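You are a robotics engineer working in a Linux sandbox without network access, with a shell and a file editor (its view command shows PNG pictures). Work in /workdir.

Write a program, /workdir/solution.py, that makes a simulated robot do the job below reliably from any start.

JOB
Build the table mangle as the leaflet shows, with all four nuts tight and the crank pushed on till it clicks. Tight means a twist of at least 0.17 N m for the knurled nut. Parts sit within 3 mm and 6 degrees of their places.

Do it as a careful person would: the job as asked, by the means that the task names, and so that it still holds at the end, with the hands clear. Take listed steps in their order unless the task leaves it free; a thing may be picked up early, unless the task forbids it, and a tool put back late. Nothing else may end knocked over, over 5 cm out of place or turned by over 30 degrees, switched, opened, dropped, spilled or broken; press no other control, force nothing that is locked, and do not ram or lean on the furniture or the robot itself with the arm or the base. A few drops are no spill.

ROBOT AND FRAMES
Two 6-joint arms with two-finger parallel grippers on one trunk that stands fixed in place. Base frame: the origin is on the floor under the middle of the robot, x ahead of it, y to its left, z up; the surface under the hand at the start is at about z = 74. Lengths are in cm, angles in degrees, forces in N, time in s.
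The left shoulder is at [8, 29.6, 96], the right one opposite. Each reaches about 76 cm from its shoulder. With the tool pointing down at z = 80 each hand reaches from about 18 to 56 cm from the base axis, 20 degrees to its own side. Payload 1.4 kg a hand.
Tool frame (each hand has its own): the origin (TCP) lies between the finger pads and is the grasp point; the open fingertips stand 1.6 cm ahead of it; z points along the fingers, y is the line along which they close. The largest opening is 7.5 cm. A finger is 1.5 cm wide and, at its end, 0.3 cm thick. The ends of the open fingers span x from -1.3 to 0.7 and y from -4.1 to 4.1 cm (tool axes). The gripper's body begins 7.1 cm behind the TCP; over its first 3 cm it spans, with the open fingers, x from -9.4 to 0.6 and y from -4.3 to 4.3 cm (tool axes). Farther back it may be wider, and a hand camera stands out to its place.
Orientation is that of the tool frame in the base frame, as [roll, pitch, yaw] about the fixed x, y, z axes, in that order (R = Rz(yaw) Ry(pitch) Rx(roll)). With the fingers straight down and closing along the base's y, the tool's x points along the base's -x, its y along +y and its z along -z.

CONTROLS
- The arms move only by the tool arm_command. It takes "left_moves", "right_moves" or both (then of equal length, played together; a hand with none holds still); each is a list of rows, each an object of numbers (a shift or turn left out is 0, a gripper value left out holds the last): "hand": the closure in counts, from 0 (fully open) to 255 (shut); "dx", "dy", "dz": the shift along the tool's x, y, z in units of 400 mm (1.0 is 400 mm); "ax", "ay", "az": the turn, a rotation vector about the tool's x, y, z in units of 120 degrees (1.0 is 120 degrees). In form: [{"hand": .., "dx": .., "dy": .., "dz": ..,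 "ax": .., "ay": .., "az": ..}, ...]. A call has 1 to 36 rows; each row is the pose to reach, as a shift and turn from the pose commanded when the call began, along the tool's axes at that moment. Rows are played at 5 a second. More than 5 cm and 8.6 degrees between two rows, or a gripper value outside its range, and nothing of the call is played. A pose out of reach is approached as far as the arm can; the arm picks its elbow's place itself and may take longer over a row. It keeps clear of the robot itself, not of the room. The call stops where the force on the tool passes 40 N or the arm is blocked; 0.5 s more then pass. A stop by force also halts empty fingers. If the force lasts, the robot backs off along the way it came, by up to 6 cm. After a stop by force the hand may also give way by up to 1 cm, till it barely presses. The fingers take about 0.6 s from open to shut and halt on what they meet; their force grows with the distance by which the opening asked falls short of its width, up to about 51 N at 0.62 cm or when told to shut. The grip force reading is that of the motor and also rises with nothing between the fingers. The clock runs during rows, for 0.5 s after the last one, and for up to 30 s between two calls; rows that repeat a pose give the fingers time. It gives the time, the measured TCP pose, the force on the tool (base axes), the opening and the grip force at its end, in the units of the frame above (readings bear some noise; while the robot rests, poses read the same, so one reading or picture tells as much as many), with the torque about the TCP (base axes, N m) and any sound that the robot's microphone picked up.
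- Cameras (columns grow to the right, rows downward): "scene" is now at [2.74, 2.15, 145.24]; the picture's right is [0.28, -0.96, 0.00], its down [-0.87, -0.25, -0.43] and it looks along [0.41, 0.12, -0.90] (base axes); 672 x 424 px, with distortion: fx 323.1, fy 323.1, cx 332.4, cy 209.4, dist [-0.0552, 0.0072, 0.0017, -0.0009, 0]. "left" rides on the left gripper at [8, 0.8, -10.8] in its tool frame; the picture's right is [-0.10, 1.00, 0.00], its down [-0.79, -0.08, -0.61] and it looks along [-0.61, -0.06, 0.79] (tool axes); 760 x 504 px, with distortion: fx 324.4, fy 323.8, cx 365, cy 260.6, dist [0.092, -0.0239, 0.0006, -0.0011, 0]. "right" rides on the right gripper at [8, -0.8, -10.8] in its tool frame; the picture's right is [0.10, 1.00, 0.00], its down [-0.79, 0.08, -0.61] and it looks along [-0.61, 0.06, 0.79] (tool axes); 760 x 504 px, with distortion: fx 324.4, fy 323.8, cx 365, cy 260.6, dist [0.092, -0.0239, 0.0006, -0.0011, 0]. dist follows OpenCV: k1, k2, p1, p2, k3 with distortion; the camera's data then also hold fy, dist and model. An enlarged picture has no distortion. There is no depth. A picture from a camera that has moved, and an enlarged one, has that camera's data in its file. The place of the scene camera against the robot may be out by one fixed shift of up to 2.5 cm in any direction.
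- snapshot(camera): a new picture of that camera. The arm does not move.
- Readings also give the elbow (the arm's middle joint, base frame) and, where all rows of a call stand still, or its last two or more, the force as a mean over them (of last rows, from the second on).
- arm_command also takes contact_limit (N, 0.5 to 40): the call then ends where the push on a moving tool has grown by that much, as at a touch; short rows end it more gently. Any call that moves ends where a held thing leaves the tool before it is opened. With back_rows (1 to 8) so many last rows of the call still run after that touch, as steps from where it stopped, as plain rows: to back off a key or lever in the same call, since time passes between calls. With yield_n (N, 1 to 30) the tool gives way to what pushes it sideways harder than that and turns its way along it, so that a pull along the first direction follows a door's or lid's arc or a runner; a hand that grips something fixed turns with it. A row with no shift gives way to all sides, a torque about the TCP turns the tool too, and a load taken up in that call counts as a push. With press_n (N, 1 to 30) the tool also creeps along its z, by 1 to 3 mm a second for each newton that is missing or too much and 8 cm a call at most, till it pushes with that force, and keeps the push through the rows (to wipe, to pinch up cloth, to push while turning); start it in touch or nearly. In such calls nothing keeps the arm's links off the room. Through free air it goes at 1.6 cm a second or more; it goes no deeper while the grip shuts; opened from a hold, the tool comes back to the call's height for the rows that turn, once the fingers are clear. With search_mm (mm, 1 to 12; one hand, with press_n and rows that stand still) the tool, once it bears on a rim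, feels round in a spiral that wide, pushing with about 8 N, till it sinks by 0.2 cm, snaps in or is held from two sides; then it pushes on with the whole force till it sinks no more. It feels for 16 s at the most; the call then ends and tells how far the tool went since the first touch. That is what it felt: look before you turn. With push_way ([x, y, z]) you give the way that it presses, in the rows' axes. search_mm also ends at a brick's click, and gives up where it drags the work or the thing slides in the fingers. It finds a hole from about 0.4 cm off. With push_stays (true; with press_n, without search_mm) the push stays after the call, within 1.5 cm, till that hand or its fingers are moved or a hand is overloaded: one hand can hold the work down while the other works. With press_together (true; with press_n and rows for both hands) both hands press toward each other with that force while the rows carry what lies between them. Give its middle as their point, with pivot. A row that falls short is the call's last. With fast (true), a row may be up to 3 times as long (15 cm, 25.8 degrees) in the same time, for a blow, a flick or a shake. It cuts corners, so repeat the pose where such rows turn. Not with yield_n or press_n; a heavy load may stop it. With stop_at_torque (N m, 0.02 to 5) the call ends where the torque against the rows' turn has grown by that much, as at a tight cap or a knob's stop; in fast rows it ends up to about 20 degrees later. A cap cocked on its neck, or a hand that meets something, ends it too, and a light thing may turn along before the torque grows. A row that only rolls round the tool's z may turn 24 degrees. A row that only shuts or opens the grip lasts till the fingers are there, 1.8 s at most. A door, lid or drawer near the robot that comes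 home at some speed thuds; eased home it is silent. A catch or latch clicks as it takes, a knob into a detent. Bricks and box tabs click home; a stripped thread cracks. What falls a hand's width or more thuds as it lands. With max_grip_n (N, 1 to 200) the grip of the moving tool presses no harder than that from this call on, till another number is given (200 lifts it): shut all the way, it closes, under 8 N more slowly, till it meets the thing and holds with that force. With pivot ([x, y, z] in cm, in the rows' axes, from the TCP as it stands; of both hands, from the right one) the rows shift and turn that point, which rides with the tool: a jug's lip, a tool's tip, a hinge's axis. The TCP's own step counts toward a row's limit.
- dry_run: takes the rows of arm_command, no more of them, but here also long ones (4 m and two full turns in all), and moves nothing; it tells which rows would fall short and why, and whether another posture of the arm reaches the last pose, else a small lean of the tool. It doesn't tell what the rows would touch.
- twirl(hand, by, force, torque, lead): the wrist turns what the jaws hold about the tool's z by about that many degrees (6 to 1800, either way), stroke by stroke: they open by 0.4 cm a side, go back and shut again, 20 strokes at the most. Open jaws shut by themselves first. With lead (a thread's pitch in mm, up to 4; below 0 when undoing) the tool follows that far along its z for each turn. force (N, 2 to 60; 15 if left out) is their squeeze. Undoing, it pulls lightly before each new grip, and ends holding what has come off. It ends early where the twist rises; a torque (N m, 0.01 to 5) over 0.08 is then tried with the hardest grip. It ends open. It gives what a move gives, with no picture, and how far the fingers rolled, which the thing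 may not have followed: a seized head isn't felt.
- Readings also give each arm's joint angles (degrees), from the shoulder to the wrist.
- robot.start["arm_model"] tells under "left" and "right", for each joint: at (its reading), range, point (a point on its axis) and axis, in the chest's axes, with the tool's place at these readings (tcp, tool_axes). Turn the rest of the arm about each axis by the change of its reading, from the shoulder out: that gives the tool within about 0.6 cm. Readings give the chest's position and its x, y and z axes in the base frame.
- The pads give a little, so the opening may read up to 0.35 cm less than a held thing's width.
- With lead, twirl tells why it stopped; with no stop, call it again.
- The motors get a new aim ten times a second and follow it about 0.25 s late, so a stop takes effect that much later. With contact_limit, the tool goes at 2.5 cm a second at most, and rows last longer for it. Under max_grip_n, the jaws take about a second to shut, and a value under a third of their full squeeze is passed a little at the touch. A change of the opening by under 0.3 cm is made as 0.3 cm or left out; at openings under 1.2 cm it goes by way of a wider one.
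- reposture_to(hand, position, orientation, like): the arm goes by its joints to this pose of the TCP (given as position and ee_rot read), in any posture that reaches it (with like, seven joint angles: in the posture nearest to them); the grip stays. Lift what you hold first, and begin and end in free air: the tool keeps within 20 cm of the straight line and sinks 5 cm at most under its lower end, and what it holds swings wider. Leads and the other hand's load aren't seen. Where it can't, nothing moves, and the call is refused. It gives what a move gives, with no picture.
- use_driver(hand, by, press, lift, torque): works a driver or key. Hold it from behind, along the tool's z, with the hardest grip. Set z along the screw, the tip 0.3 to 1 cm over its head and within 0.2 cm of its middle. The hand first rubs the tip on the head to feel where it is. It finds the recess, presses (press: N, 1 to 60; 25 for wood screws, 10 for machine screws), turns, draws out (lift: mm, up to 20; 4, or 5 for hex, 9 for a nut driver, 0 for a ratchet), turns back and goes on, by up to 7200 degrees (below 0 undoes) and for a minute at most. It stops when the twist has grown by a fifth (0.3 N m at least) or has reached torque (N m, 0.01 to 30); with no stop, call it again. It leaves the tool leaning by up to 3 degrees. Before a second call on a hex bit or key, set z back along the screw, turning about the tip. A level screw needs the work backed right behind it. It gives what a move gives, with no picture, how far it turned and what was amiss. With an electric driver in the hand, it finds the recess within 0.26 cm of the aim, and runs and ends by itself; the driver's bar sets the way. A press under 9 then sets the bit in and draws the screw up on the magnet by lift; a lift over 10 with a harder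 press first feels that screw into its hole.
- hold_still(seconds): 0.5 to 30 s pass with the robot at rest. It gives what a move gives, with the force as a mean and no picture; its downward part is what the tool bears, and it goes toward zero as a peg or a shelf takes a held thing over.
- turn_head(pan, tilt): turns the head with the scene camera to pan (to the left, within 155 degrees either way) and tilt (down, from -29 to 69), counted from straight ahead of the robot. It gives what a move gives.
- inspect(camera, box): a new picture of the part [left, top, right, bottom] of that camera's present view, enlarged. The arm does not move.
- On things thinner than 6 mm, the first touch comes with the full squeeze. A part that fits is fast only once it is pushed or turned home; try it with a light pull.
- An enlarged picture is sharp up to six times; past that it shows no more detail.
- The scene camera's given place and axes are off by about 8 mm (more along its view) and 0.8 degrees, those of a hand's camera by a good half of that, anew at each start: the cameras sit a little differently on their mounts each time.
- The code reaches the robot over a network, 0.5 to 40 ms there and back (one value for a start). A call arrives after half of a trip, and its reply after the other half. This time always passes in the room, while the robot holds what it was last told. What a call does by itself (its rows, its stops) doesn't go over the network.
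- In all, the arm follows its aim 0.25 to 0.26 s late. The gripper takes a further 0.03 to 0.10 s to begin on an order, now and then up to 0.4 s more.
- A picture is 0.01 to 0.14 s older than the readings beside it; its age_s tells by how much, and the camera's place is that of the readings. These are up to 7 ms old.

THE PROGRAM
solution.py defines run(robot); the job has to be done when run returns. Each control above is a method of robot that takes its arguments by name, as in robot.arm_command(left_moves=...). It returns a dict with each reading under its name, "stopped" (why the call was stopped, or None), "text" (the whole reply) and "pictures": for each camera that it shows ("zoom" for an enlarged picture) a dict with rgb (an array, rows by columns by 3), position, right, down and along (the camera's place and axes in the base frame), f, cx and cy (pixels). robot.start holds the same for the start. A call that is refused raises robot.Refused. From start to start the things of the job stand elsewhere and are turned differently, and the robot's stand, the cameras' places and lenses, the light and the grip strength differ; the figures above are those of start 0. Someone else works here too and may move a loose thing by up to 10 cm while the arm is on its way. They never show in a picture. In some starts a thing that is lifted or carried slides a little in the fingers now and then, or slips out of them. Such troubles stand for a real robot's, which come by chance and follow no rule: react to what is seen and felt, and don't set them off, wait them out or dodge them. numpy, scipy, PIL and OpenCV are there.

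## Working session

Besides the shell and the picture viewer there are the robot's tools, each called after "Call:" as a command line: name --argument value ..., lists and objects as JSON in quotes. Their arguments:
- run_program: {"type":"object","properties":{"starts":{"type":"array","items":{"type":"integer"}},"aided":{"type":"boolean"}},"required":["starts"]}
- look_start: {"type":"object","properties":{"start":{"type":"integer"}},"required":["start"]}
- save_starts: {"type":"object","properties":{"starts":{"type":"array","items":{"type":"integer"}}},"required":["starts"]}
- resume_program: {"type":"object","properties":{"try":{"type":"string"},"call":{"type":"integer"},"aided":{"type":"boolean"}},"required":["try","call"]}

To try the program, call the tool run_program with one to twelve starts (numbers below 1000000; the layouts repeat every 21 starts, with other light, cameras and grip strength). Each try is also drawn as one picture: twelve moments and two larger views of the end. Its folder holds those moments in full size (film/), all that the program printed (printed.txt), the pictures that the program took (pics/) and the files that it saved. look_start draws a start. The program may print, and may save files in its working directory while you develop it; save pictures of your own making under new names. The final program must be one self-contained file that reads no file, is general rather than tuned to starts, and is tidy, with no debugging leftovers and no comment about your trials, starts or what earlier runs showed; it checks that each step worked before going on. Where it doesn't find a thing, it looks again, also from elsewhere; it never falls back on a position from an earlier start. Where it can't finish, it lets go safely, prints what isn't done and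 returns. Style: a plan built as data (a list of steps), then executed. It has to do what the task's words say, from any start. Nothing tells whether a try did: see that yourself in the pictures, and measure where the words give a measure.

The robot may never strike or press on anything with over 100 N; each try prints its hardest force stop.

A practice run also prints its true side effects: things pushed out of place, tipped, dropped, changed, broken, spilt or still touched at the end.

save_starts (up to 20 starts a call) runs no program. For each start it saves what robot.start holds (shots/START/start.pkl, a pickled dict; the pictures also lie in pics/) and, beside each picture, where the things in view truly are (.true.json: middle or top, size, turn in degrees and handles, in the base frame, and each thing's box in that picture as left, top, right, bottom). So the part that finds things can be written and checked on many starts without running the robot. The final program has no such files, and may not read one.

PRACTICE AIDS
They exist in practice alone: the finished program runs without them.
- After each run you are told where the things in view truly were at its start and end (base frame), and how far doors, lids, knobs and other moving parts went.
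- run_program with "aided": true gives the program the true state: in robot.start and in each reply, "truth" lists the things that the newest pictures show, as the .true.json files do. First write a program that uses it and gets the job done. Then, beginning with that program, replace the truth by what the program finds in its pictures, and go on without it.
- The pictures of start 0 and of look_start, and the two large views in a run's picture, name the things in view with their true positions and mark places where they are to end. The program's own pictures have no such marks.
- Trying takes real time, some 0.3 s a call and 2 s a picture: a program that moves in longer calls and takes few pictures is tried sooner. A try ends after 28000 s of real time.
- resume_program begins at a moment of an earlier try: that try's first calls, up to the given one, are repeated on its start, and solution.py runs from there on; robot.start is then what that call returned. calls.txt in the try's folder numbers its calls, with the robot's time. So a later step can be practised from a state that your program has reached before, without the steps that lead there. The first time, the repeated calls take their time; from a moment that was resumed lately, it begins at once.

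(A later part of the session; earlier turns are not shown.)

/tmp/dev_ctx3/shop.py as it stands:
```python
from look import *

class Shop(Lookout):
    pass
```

```bash
cd /workdir/dev; cat parts.py; cat shop.py
```

```text
from kin import *
from functools import lru_cache

# ---------------------------------------------------------------- the parts

TABLE = 74.
CHEEK, STUD, BOARD_PEG = 12.5, 2.9, 7.
BASE_TOP, SLOT_FLOOR, BRACKET_TOP, POST_TOP, SPACER_TOP, STUD_TOP = 1.4, 5.6, 8.39, 16.25, 19.31, 21.4
HALF_TURN = [np.eye(4), turn_z(180)]


def frame_shape():
    solids = [prism(rounded(14.95, 7.43, 2), 2, 0.4, BASE_TOP, 'base')]
    for sx in (1, -1):
        x = sx * CHEEK
        solids.append(prism([(-6.16, BASE_TOP), (6.16, BASE_TOP), (4, SLOT_FLOOR), (-4, SLOT_FLOOR)], 0, x - 0.97, x + 0.97))
        for sy in (1, -1):
            post = [(0.9, SLOT_FLOOR), (4, SLOT_FLOOR), (4, 15.84), (3.7, POST_TOP), (1.12, POST_TOP), (0.9, 15.86)]
            bracket = [(4, 3.67), (9.38, 7.78), (9.38, BRACKET_TOP), (4, BRACKET_TOP)]
            solids.append(prism(np.array(post) * (sy, 1), 0, x - 0.97, x + 0.97))
            solids.append(prism(np.array(bracket) * (sy, 1), 0, x - 0.78, x + 0.78))
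            solids += rod(2, (x, sy * STUD), 0.65, POST_TOP, SPACER_TOP, 'spacer')
            solids += rod(2, (x, sy * STUD), 0.29, SPACER_TOP, STUD_TOP, 'stud', (0, 0.1))
            solids += rod(2, (x, sy * BOARD_PEG), 0.37, BRACKET_TOP, 9.89, 'peg', (0, 0.14))
    return Shape(solids, spacing=0.2)


def bearing_solids(back, face):
    """Block with two flanges and a round seat in one face."""
    r, depth = 0.83, 0.37
    ys = np.linspace(-1, 1, 7) * math.sqrt(r * r - (r - depth) ** 2)
    zs = np.r_[face, face - np.sign(face - back) * (np.sqrt(r * r - ys ** 2) - r + depth), face]
    solids = []
    for x0, x1, half in ((-1.07, 1.07, 0.79), (1.07, 1.47, 1.33), (-1.47, -1.07, 1.33)):
        y = np.r_[-half, ys, half]
        solids += [prism([(y[i], back), (y[i + 1], back), (y[i + 1], zs[i + 1]), (y[i], zs[i])], 0, x0, x1)
                   for i in range(8)]
    return solids


def roller_shape(long_end):
    solids = rod(0, (0, 0), 2.5, -10.8, 10.8, 'body', (0.2, 0.2)) + rod(0, (0, 0), 0.8, -10.8, -14.4, 'shaft', (0, 0.12))
    if long_end:
        solids += rod(0, (0, 0), 0.8, 10.8, 15.1, 'shaft') + rod(0, (0, 0), 0.6, 15.1, 17.2, 'shaft', (0, 0.12))
    else:
        solids += rod(0, (0, 0), 0.8, 10.8, 14.4, 'shaft', (0, 0.12))
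    return Shape(solids, [ring(circle(1.7), 0, s * 10.8) for s in (1, -1)], spacing=0.2)


def rail_shape():
    x = np.linspace(-11.4, 11.4, 17)
    arch = np.r_[np.c_[x, 3.8 - 2.93 * (x / 11.4) ** 2], [(11.4, 0), (-11.4, 0)]]
    solids = [box(s * 11.4, s * 13.8, -4.1, 4.1, 0, 0.76, 'plate') for s in (1, -1)] + [prism(arch, 1, -0.72, 0.72)]
    holes = [ring(circle(0.36, (a * CHEEK, b * STUD)), 2, 0.76) for a in (1, -1) for b in (1, -1)]
    return Shape(solids, holes, spacing=0.15)


def pan_shape():
    wall = Solid(section(rounded(9.8, 2.55, 0.75), 2, 0), section(rounded(10, 2.75, 0.75), 2, 2))
    return Shape([wall], [ring(rounded(9.8, 2.55, 0.55), 2, 2)], spacing=0.15, doubt=0.2)


def nut_shape():
    solids = rod(2, (0, 0), 0.71, 0, 0.55) + rod(2, (0, 0), 1.17, 0.55, 1.6, bevel=(0.05, 0.1))
    return Shape(solids, [ring(circle(0.33), 2, z) for z in (0, 1.6)], spacing=0.06)


def board_shape():
    holes = [ring(circle(0.44, (s * CHEEK, 0)), 2, 1.2) for s in (1, -1)]
    return Shape([box(-13.8, 13.8, -2.4, 2.4, 0, 1.2)], holes, spacing=0.15)


def crank_shape():
    arm = [(0.79, -1), (0.79, -6.08), (0, -6.63), (-0.79, -6.08), (-0.79, -1)]
    handle = [(2.9, 0.75), (3.4, 1.12), (5., 1.05), (7.7, 1.27), (8.85, 1.27), (9.45, 0.75)]
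    solids = rod(0, (0, 0), 1.28, 0, 2.92, bevel=(0.06, 0.06)) + [prism(arm, 0, 2.25, 2.89)]
    solids += [cone(0, (0, -5.7), r0, r1, x0, x1, 'handle') for (x0, r0), (x1, r1) in zip(handle, handle[1:])]
    return Shape(solids, [ring(circle(0.74), 0, 0), ring(circle(1.28), 0, 2.12)], spacing=0.1)


def pinches(centres, closing, width, leans, depths=(0.65,), cost=0.):
    """Grips as (tool pose in the part's frame, width, cost). closing turns the tool about the centre."""
    return [(shift(*centre) @ closing @ tool(0, lean) @ shift(0.05, 0, -depth), width, cost + 0.3 * i + 0.4 * j)
            for i, centre in enumerate(centres) for lean in leans for j, depth in enumerate(depths)]


@lru_cache(None)
def finger_skin(opening):
    return skin([s for s in fingers(opening) if s.tag == 'finger'], 0.6)


def set_down(shape, T):
    """A pose shifted so that the shape stands on the level plane with its middle over the origin."""
    return shift(*-apply(T, shape.centre)[:2], -apply(T, shape.corners)[:, 2].min()) @ T


class Kind:
    """A sort of thing: its shape and paint, the turns that leave it unchanged, its grips and how it can lie."""

    def __init__(self, name, count, shape, paint, turns, grips=(), ups=((0, 0, 1),), spare=1.6, force=200):
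        self.name, self.count, self.shape, self.paint, self.turns = name, count, shape, paint, np.array(turns)
        grips = [g for g in grips if shape.distance(apply(g[0], finger_skin(g[1] + 0.4))).min() > 0]
        self.grips, self.widths, self.costs = (np.array([g[k] for g in grips]) for k in range(3))
        self.spare, self.force, self.small = spare, force, shape.radius < 4
        self.skin = skin(shape.solids, 0.9)
        self.rests = [set_down(shape, pose(Rotation.align_vectors([(0, 0, 1)], [up])[0].as_matrix())) for up in unit(ups)]
        self.stands = [T for T in self.rests if np.abs(T[2, :3]).max() > 0.99]

    def nearest(self, T, other):
        """Of the poses that look the same as T, the one that is turned least from another."""
        T = min(T @ self.turns, key=lambda U: gap(U, other)[1])
        axis = np.abs(unit(rvec(self.turns[1]))) if len(self.turns) > 2 else np.zeros(3)
        return T @ pose(rot(axis * rvec(inv(T) @ other)))

    def yaws(self, rest, step):
        """Headings that all give a different look in one way of lying."""
        same = sum(abs((rest @ T @ inv(rest))[2, 2] - 1) < 1e-6 for T in self.turns)
        return np.linspace(0, 360 / same, math.ceil(360 / same / step), endpoint=False) if same < 8 else [0.]


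ANY_LEAN, SOME_LEAN = range(-165, 181, 15), range(-30, 46, 5)
ABOUT_X, ABOUT_Z = [turn_x(a) for a in range(0, 360, 15)], [turn_z(a) for a in range(0, 360, 15)]
ALONG = [(x, 0) for x in (0, 2, -2, 4, -4)]
STRAIGHT, ACROSS = np.eye(4), turn_z(90)
BLOCK_UPS = [(0, 0, 1), (0, 1, 0), (1, 0, 0)]
WOOD_HEIGHT = 2.2
TURNED_OVER = shift(z=WOOD_HEIGHT) @ turn_x(180)

FRAME = Kind('frame', 1, frame_shape(), 'red', HALF_TURN,
             [(T @ grip, width, cost) for T in HALF_TURN for s in (1, -1) for grip, width, cost in
              pinches([(s * CHEEK, -BOARD_PEG, 7.1)], ACROSS, 1.6, (35, 45, 55), (0.3,)) +
              pinches([(s * CHEEK, BOARD_PEG, 7.1)], ACROSS, 1.6, (-30, -45), (0.3,)) +
              pinches([(s * CHEEK, -2.6, 12)], ACROSS, 2., (50, 60, 70), (0.2,), 1.) +
              pinches([(s * CHEEK, 2.6, 12)], ACROSS, 2., (-30, -45), (0.2,), 1.) +
              pinches([(-CHEEK, s * 2.45, 12.2)], STRAIGHT, 3.1, (50, 62), (-0.4,), 1.5) +
              pinches([(-CHEEK, s * 2.45, 14.)], STRAIGHT, 3.1, (40,), (0.,), 2.) +
              pinches([(CHEEK, s * 2.45, 12)], STRAIGHT, 3.1, (-35, -45), (0.,), 1.5)], spare=1.1)
PAN = Kind('drip pan', 1, pan_shape(), 'white', HALF_TURN,
           [g for lean in SOME_LEAN for g in pinches([(x + lean / 5.7, 0, 1.2) for x in (-0.2, 0.7, 0.05, 0.45, -0.5, 1.)], STRAIGHT, 5.4, [lean])],
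           spare=1.8, force=20)
WOOD = Kind('wooden bearing', 2, Shape(bearing_solids(0, WOOD_HEIGHT), spacing=0.07), 'brown', HALF_TURN,
            pinches([(0, 0, 1.3), (0, 0, 1.65), (0, 0, 0.9)], ACROSS, 3., ANY_LEAN, (0.65, 1.)) +
            pinches([(1.1, 0, 1.1)], STRAIGHT, 2.8, ANY_LEAN, (0.65, 1.), 1.), BLOCK_UPS)
BRASS = Kind('brass bearing', 2, Shape(bearing_solids(3.03, 0.05) + rod(2, (0, 0), 0.46, 3.03, 4.23, bevel=(0, 0.12)), spacing=0.07),
             'brass', HALF_TURN, pinches([(0, 0, 2.), (0, 0, 2.4), (0, 0, 1.5)], ACROSS, 3., ANY_LEAN, (0.65, 1.)) +
             pinches([(1.1, 0, 1.6)], STRAIGHT, 2.8, ANY_LEAN, (0.65, 1.), 1.), BLOCK_UPS)
DRIVE_ROLLER = Kind('drive roller', 1, roller_shape(True), 'black', ABOUT_X,
                    [g for flip in HALF_TURN for g in pinches([(x, 0, 0) for x in (0.3, 1.8, -1.2)], flip, 5., SOME_LEAN, (0.,))])
TOP_ROLLER = Kind('top roller', 1, roller_shape(False), 'cream', ABOUT_X + [turn_z(180) @ T for T in ABOUT_X],
                  pinches([(x, 0, 0) for x in (0, 1.5, -1.5)], STRAIGHT, 5., SOME_LEAN, (0.,)))
SPRING = Kind('spring', 2, Shape(rod(2, (0, 0), 0.88, 0, 2.6, bevel=(0.07, 0.07)), [ring(circle(0.61), 2, z) for z in (0, 2.6)],
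                                 spacing=0.06, doubt=0.25),
              'steel', ABOUT_Z + [shift(z=2.6) @ turn_x(180) @ T for T in ABOUT_Z],
              [g for lean in (*range(-90, 91, 15), 23, 50) for g in
               pinches([(0, 0, 1.7), (0, 0, 1.3)], STRAIGHT, 1.8, [lean], (0.5, 0.9), min(3, ((lean - 38) / 12) ** 2))],
              [(0, 0, 1), (1, 0, 0)])
RAIL = Kind('top rail', 1, rail_shape(), 'red', HALF_TURN,
            pinches([(x, y, 2.7) for x, y in ALONG], STRAIGHT, 1.45, SOME_LEAN))
NUT = Kind('knurled nut', 4, nut_shape(), 'brass', ABOUT_Z, pinches([(0, 0, 1.1)], STRAIGHT, 2.35, (*ANY_LEAN, 8, 22, 48.5), (0.6, 0.85)),
           [(0, 0, 1), (0.47, 0, 0.88), (1, 0, 0), (0, 0, -1)])
BOARD = Kind('feed board', 2, board_shape(), 'pine', HALF_TURN,
             pinches([(x, y, 0.75) for x, y in ALONG], STRAIGHT, 4.8, SOME_LEAN, (0.95, 1.25)))
CRANK = Kind('crank', 1, crank_shape(), 'black', [np.eye(4)],
             [g for a in (90, -90) for flip in HALF_TURN for g in
              pinches([(x, 0, -5.7) for x in (6.2, 5, 8)], turn_x(a) @ flip, 2.3, SOME_LEAN, (0.6,))], [(0, 1, 0), (0, -1, 0)])
PARTS = [FRAME, RAIL, DRIVE_ROLLER, TOP_ROLLER, BOARD, PAN, CRANK, BRASS, NUT, WOOD, SPRING]

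PEG_BOARD = Kind('peg board', 1, Shape([box(-13, 13, -4.9, 4.9, 0, 0.9)]), 'oak', HALF_TURN)
CRADLE = Kind('cradle', 1, Shape([box(-6.4, 6.4, -7.7, 7.7, 0, 0.9), box(-5.8, 5.8, -7, 7, 0.9, 1.2, drawn=False)]),
              'brown', HALF_TURN)
LEAFLET = Kind('leaflet', 1, Shape([prism([(0, 0), (15, 26.1), (15.1, 26.1), (20, 0)], 1, -21, 21)], spacing=0.5),
               'cream', [np.eye(4)])
FIXTURES = [LEAFLET, PEG_BOARD, CRADLE]


class Thing:
    """A thing in the room. A fitted part has a place in the frame's coordinates and moves with it."""

    def __init__(self, kind, T, score=0.):
        self.kind, self.shape, self.T, self.score, self.place = kind, kind.shape, T, score, None

    @property
    def centre(self):
        return apply(self.T, self.shape.centre)
from look import *

# ---------------------------------------------------------------- taking and putting

UP = np.array([0., 0, 1])
REGRIP_COST, TIPPED_COST, SHUNNED_COST, BLIND_COST = 6., 1.5, 4., 4.
LIFTING = np.array([shift(z=height) for height in (0, 1.5, 3.5, 6)])


def lean_of(T):
    """How far tools lean forward about their closing line."""
    return np.degrees(np.arctan2(-T[..., 2, 0], -T[..., 2, 2]))


def off_table(T):
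    """Tools turned back into the leans that keep the hand off the table."""
    excess = lean_of(T) - np.clip(lean_of(T), -30, 50)
    out = np.array(T)
    out[..., :3, :3] = T[..., :3, :3] @ spin(1, np.radians(excess))
    return out, np.abs(excess)


def over(T, height):
    """The tool's pose above a grip, in the plane of the pads."""
    return shift(*unit(UP - T[2, 1] * T[:3, 1]) * height) @ T


def between_pads(in_hand, grip):
    """The nearest pose in the hand that the pads allow: that of the grip but for a slide and a swing."""
    return twist(untwist(in_hand @ grip) * (1, 0, 1, 0, 1, 0)) @ inv(grip)


class Station:
    """A pose of a part, and what each turn and grip costs each arm there; infinite where it cannot be used."""

    def __init__(self, kind, T, arms, relief, motions=LIFTING, spare=None, loose=True, cost=0.):
        self.kind, self.T, self.arms, self.relief, self.way = kind, T, arms, relief, unit(motions[1, :3, 3])
        self.openings = np.minimum(FULL_OPENING, kind.widths + (spare or kind.spare))
        tools = T @ kind.turns[:, None] @ kind.grips
        tools, self.tipped = off_table(tools) if loose else (tools, np.zeros(tools.shape[:2]))
        roll, lean = np.abs(tools[..., 2, 1]), np.abs(lean_of(tools))
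        self.usable = (self.tipped < (20 if kind.small else 3)) & (roll < 0.55) & (lean < 51)
        self.paths = motions[:, None] @ tools[self.usable]
        self.paths[..., 2, 3] += self.tipped[self.usable] / 50
        base = (cost + kind.costs / 2 + (lean / 25) ** 2 + 8 * roll + TIPPED_COST * (self.tipped > 3))[self.usable]
        self.costs, self.checked = np.full((len(arms),) + roll.shape, np.inf), [False] * len(arms)
        for costs, arm in zip(self.costs, arms):
            room = arm.joints(self.paths[[0, *range(3, len(motions))]])[1].min(0, initial=99)
            cramped = (0.25 if loose else 0.7) * np.maximum(0, 12 - room)
            costs[self.usable] = np.where(room > 2.5, base + cramped + SHUNNED_COST * arm.shuns(self.paths[0]), np.inf)

    def check(self, k):
        """Rules out the grips with which an arm would touch something, or its camera would look the wrong way."""
        arm, costs = self.arms[k], self.costs[k][self.usable]
        openings = np.broadcast_to(self.openings, self.usable.shape)[self.usable]
        for opening in np.unique(openings):
            index = np.nonzero(np.isfinite(costs) & (openings == opening))[0]
            q = arm.joints(self.paths[:, index])[0]
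            for margin, cost in ((0., np.inf), (0.15, 0.8), (0.4, 0.3)):
                costs[index[~arm.free(q, self.relief, opening, margin, shy=False).all(0)]] += cost
        cameras = self.paths[-1] @ arm.mount
        eyes = cameras[:, :3, 3]
        costs += BLIND_COST * ROBOT_BODY.blocks(apply(self.T, self.kind.shape.centre) + 0 * eyes, eyes, 0.5)
        costs[cameras[:, :3, 2] @ self.way > 0.1] = np.inf
        self.costs[k][self.usable], self.checked[k] = costs, True

    def taking(self):
        return np.where(self.tipped > 3, np.inf, self.costs)


def cheapest(stations, extra=0.):
    """The station, and the numbers of the arm, the turn and the grip, that cost least."""
    while True:
        station = min(stations, key=lambda s: (s.costs + extra).min())
        k, turn, g = np.unravel_index(np.argmin(station.costs + extra), station.costs.shape)
        if not np.isfinite((station.costs + extra)[k, turn, g]):
            raise NoGrip(f'no pose of the hand suits the {station.kind.name}')
        if station.checked[k]:
            return station, k, turn, g
        station.check(k)


def cheapest_legs(start, stops, goals):
    """Carries (arm's number, grip, from, to) from the start to one of the goals, by way of at most three stops."""
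    while True:
        layers, totals = [[start]], []
        lying, back = np.zeros(1), []
        for _ in range(4 if stops else 1):
            held = lying[:, None, None] + np.array([s.taking().min(1) for s in layers[-1]])
            done = held.min(0) + np.array([s.costs.min(1) for s in goals])
            totals.append((done.min(), len(layers), np.unravel_index(np.argmin(done), done.shape)))
            back.append(held.argmin(0))
            if stops:
                put = (held.min(0) + np.array([s.costs.min(1) for s in stops])).reshape(len(stops), -1)
                lying = put.min(1) + REGRIP_COST
                back.append(np.array(np.unravel_index(put.argmin(1), held.shape[1:])).T)
                layers.append(stops)
        total, count, (index, k, g) = min(totals, key=lambda t: t[0])
        if not np.isfinite(total):
            return None, total
        legs, end = [], goals[index]
        for n in reversed(range(count)):
            index = back[2 * n][k, g]
            legs.insert(0, (k, g, layers[n][index], end))
            if n:
                end, (k, g) = stops[index], back[2 * n - 1][index]
        unchecked = [(s, k) for k, _, *ends in legs for s in ends if not s.checked[k]]
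        if not unchecked:
            return legs, total
        unchecked[0][0].check(unchecked[0][1])


class Shop(Lookout):
    """Takes things up and puts them down."""

    def pictured(self, arm, thing, spare):
        return arm.look(apply(thing.T, thing.shape.corners), spare)

    def refine(self, thing, views, spread):
        """Brings the pose of a thing that lies still up to date."""
        steps = np.arange(-2, 3) * spread / 2
        hold = stiffness((spread, spread, 0.2), (1.2, 1.2, 8 * spread + 1), pose(thing.T[:3, :3].T, thing.shape.centre))
        starts = [shift(a, b) @ thing.T for a in steps for b in steps] if spread > 0.3 else [thing.T]
        score, T, _ = best_fit(views, thing.shape, starts, hold, max(0.1, spread / 3), self.cover(thing), 4, 0.04, thing.T)
        trace('refine', thing.kind.name, score, T[:3, 3] - thing.T[:3, 3], gap(T, thing.T)[1], view=views[0], items=[(thing.shape, T)])  #DEV
        thing.T = at_height(views[0], thing.shape, T, thing.centre[2]) if thing.kind is SPRING else T
        return score

    def lose(self, thing, arm=None):
        """Strikes a thing off the map, and looks for it from where an arm stands."""
        self.things.remove(thing)
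        self.seen &= np.linalg.norm((self.grid - thing.centre)[..., :2], axis=-1) > 14 + thing.shape.radius
        self.last_place, self.dropped = thing.centre, thing.kind.small and self.in_frame(thing)
        if arm and thing.kind.small:
            arm.open(FULL_OPENING)
            self.take_in(self.scan(arm.look(), self.ground(thing.centre), arm.tint, detail=13),
                         lambda point: self.scan(arm.look(point[None], 3.5), point, arm.tint), 35)

    def rival(self, scan, thing):
        """The small part that a scan shows best near a thing, or None."""
        found = self.identify(scan, thing.kind.paint, thing.centre, 1., 4)
        for point in scan.blobs(thing.kind.paint):
            if 0.8 < np.linalg.norm((point - thing.centre)[:2]) < 3.5 and not (found and found.score > 0.5):
                found = max(found, self.identify(scan, thing.kind.paint, point, 1., 4), key=lambda t: t.score if t else 0)
        return found

    def confirm(self, arm, thing):
        """Looks closely at a loose thing. Raises Trouble if it does not lie as the map had it."""
        kind, before = thing.kind, thing.T
        view = self.pictured(arm, thing, 2.5)
        scan = self.scan(view, thing.centre, arm.tint, thing, detail=28 if kind.small else 18)
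        thing.score, shown = self.refine(thing, [view], 0.8 if kind.small else 1.), 1.
        if not self.in_frame(thing):
            thing.score, shown = scan.agreement(kind, thing.T, 0.04 if kind.small else 0.07)
            found = self.rival(scan, thing) if kind.small and shown > 0.5 else None
            trace('confirm', kind.name, thing.score, shown, *([found.kind.name, found.score, likeness(kind, found.T, thing.T)] if found else []))  #DEV
            if found and found.score > max(0.25, thing.score + 0.03):
                if kind is WOOD and found.T[:3, 2] @ before[:3, 2] < -0.5:
                    found.T = found.T @ TURNED_OVER
                T = found.kind.nearest(found.T, before)
                if found.kind is not kind or gap(T, before)[1] > 14:
                    self.things[self.things.index(thing)] = found
                    raise Trouble(f'the {kind.name} lies otherwise than it seemed')
                thing.score, thing.T = found.score, T
                self.refine(thing, [view], 0.2)
        if shown < 0.2:
            thing.T = before
        elif thing.score < 0.28:
            thing.T = before
            self.lose(thing, arm)
            raise Trouble(f'the {kind.name} is no longer where it was')
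        elif likeness(kind, thing.T, before) > (2 if kind.small else 2.5):
            raise Trouble(f'the {kind.name} has been moved')
        elif kind is WOOD and shown > 0.8 and seat_misread(view, thing.T):
            thing.T = thing.T @ TURNED_OVER
            raise Trouble(f'the seat of the {kind.name} is on its other face')

    def check_grip(self, arm):
        """Raises Trouble if the held thing has left the fingers."""
        if arm['width'] < arm.width - 0.6:
            thing, arm.held = arm.held, None
            thing.T = arm.T @ arm.in_hand
            self.lose(thing, arm)
            raise Trouble(f'the {thing.kind.name} has slipped out of the fingers')

    def take(self, arm, thing, grip, width):
        """Grips a thing after looking at it again, and lifts it."""
        kind = thing.kind
        self.go(arm, over(thing.T @ grip, 6), width + kind.spare)
        self.confirm(arm, thing)
        arm.reach(over(thing.T @ grip, 2.2))
        before, view = thing.T, self.pictured(arm, thing, 0.8)
        if len(in_sight(view, thing.shape, thing.T)[0]) > 40 and self.refine(thing, [view], 0.15) < 0.3:
            thing.T = before
            arm.withdraw(over(arm.aim, 4))
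            self.lose(thing, arm)
            raise Trouble(f'the {kind.name} has been moved')
        if not arm.feel(thing.T @ grip) or gap(arm.T, thing.T @ grip)[0] > 0.6:
            arm.shunned.append(thing.T @ grip)
            arm.commanded = arm.measured
            arm.withdraw(over(arm.aim, 6))
            raise Trouble(f'the fingers met something on their way round the {kind.name}')
        arm.close(kind.force)
        trace('gripped', kind.name, arm['width'], arm['finger_force'], untwist(inv(thing.T @ grip) @ arm.T) * UNITS)  #DEV
        if abs(arm['width'] + 0.1 - width) > 0.4:
            arm.open(width + kind.spare)
            arm.withdraw(over(arm.aim, 6))
            raise Trouble(f'the fingers did not close on the {kind.name}')
        arm.held, arm.grip, arm.width, arm.in_hand = thing, grip, arm['width'], between_pads(inv(arm.T) @ thing.T, grip)
        arm.destination = arm.T
        arm.withdraw(over(arm.aim, 4))
        self.check_grip(arm)

    def hold_of(self, arm, slide, swing):
        """What is known of a held thing's pose: the pads fix it but for a slide and a swing between them."""
        return stiffness((slide, 0.04, slide), (0.6, swing, 0.6), inv(arm.in_hand))

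    def see_held(self, arm, views, slide):
        """Measures how a thing lies in the fingers. Returns whether it was made out."""
        thing, T = arm.held, views[0].tool
        steps = np.arange(-1, 2) if slide > 0.2 else [0]
        swings = np.arange(-2, 3) * 6 * slide if slide > (0.6 if thing.kind is SPRING else 0.2) else [0]
        in_hand = between_pads(arm.in_hand, arm.grip) if slide > 0.2 else arm.in_hand
        starts = [T @ shift(a * slide, 0, b * slide) @ turn_y(c) @ in_hand for a in steps for b in steps for c in swings]
        hold = self.hold_of(arm, slide, 0.3 if thing.kind is SPRING else 20 * slide)
        score, U, _ = best_fit(views, thing.shape, starts, hold, max(0.06, slide / 3), self.cover(thing), 5, 0.035, T @ in_hand)
        trace('held', thing.kind.name, score, untwist(inv(T) @ U @ arm.grip) * UNITS, view=views[-1], items=[(thing.shape, U), (self.frame.shape, self.frame.T)])  #DEV
        if score < (0.45 if slide < 0.2 else 0.38 if slide < 1 else 0.25):
            return False
        if thing.kind is SPRING:
            U = at_height(views[0], thing.shape, U, apply(T @ arm.in_hand, thing.shape.centre)[2])
        thing.T, arm.in_hand = U, inv(T) @ U
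        return True

    def put(self, arm, T):
        """Sets the held thing down at a pose on the table."""
        thing = arm.held
        for height in (4, 0):
            goals = [off_table(U)[0] for U in (T @ inv(arm.in_hand), *between(T @ inv(arm.in_hand), T @ arm.grip, 9., 5.))]
            goals = [raised(U, height + TABLE + 0.03 - apply(U @ arm.in_hand, thing.shape.corners)[:, 2].min()) for U in goals]
            goal = next((U for U in goals if arm.joints(U)[1] > 1), goals[-1])
            if height:
                self.go(arm, goal)
                self.check_grip(arm)
                thing.T = arm.T @ arm.in_hand
                views = [self.pictured(arm, thing, 2.)]
                any(self.see_held(arm, views, slide) for slide in (0.4, 1.2))
        arm.feel(goal)
        thing.T, arm.held = T, None
        arm.open(arm.width + thing.kind.spare)
        arm.withdraw(over(arm.aim, 6))

    def put_down(self, arm):
        """Sets the held thing down on the nearest bare spot that suits the grip."""
        thing, relief = arm.held, self.relief()
        thing.T = arm.T @ arm.in_hand
        others = np.full((2, 1, len(thing.kind.grips)), np.inf)
        others[self.arms.index(arm), :, np.argmin(np.abs(thing.kind.grips - arm.grip).sum((1, 2)))] = 0
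        stop, _, turn, _ = cheapest([Station(thing.kind, T, self.arms, relief, cost=c) for c, T in self.free_poses(thing)], others)
        self.put(arm, stop.T @ thing.kind.turns[turn])

    def free_poses(self, thing, keep_off=(), count=420):
        """Poses in which a thing could be set down on bare table within reach, each with a cost."""
        kind, relief = thing.kind, Relief([(t.shape, t.T) for t in self.things if t is not thing] + list(keep_off))
        spots = self.grid[inset(self.outline, self.grid) > 3][::2]
        left, right = (np.interp(np.linalg.norm((spots - foot(side))[:, :2], axis=-1), (19, 25, 45, 56), (0, 1, 1, 0))
                       for side in SIDES)
        spots, ease = spots[left + right > 0], (left + right + 6 * left * right)[left + right > 0]
        lying = [turn_z(yaw) @ rest for rest in kind.stands for yaw in kind.yaws(rest, 30)]
        poses = []
        for R in lying:
            points = spots[:, None] + apply(R, kind.skin[::1 + len(kind.skin) // 90]) * (1, 1, 0)
            room = sum((relief.under(points, margin) < TABLE + 0.05).all(1) for margin in (1.4, 3., 5.))
            weight = ease * room ** 2 * (inset(self.outline, points).min(1) > 1.5)
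            for k in np.argsort(self.rng.exponential(size=len(spots)) / (weight + 1e-9))[:min(60, count // len(lying))]:
                if weight[k]:
                    poses.append((0.4 * (3 - room[k]) + np.linalg.norm(spots[k] - thing.centre) / 80, shift(*spots[k]) @ R))
        return poses

    def legs_for(self, things, goals):
        """The thing that is best got to one of some stations, and its carries."""
        starts = [Station(t.kind, t.T, self.arms, self.relief(t)) for t in things]
        ways = [cheapest_legs(start, [], goals) for start in starts]
        for k, (thing, start) in enumerate(zip(things, starts)):
            if min(cost for _, cost in ways) > REGRIP_COST + 1 and np.isfinite(start.taking()).any():
                stops = [Station(thing.kind, T, self.arms, start.relief, cost=c) for c, T in self.free_poses(thing)]
                ways[k] = cheapest_legs(start, stops, goals)
        k = int(np.argmin([cost for _, cost in ways]))
        if ways[k][0] is None:
            raise NoGrip(f'no grip is to be had on the {things[0].kind.name}')
        return things[k], starts[k], *ways[k]

    def bring(self, things, goals):
        """Gets one of some things into a hand with a grip that suits one of some stations, regripping if need be.

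        Returns the arm, the station and the pose that the thing is to have there."""
        kind = things[0].kind
        for _ in range(7):
            thing, start, legs, cost = self.legs_for(things, goals)
            k, g, _, end = legs[0]
            arm, grip, width = self.arms[k], kind.grips[g], kind.widths[g]
            thing.T = thing.T @ kind.turns[np.argmin(start.taking()[k, :, g])]
            T = end.T @ kind.turns[np.argmin(end.costs[k, :, g])]
            trace('legs', kind.name, len(legs), cost, arm.side, 'leans', lean_of(thing.T @ grip), lean_of(T @ grip), thing.centre, T[:3, 3])  #DEV
            self.take(arm, thing, grip, width)
            arm.destination = T @ grip
            if len(legs) == 1:
                return arm, end, T
            self.put(arm, T)
            things = [thing]
        raise Trouble(f'the {kind.name} does not come to lie as it should')
```

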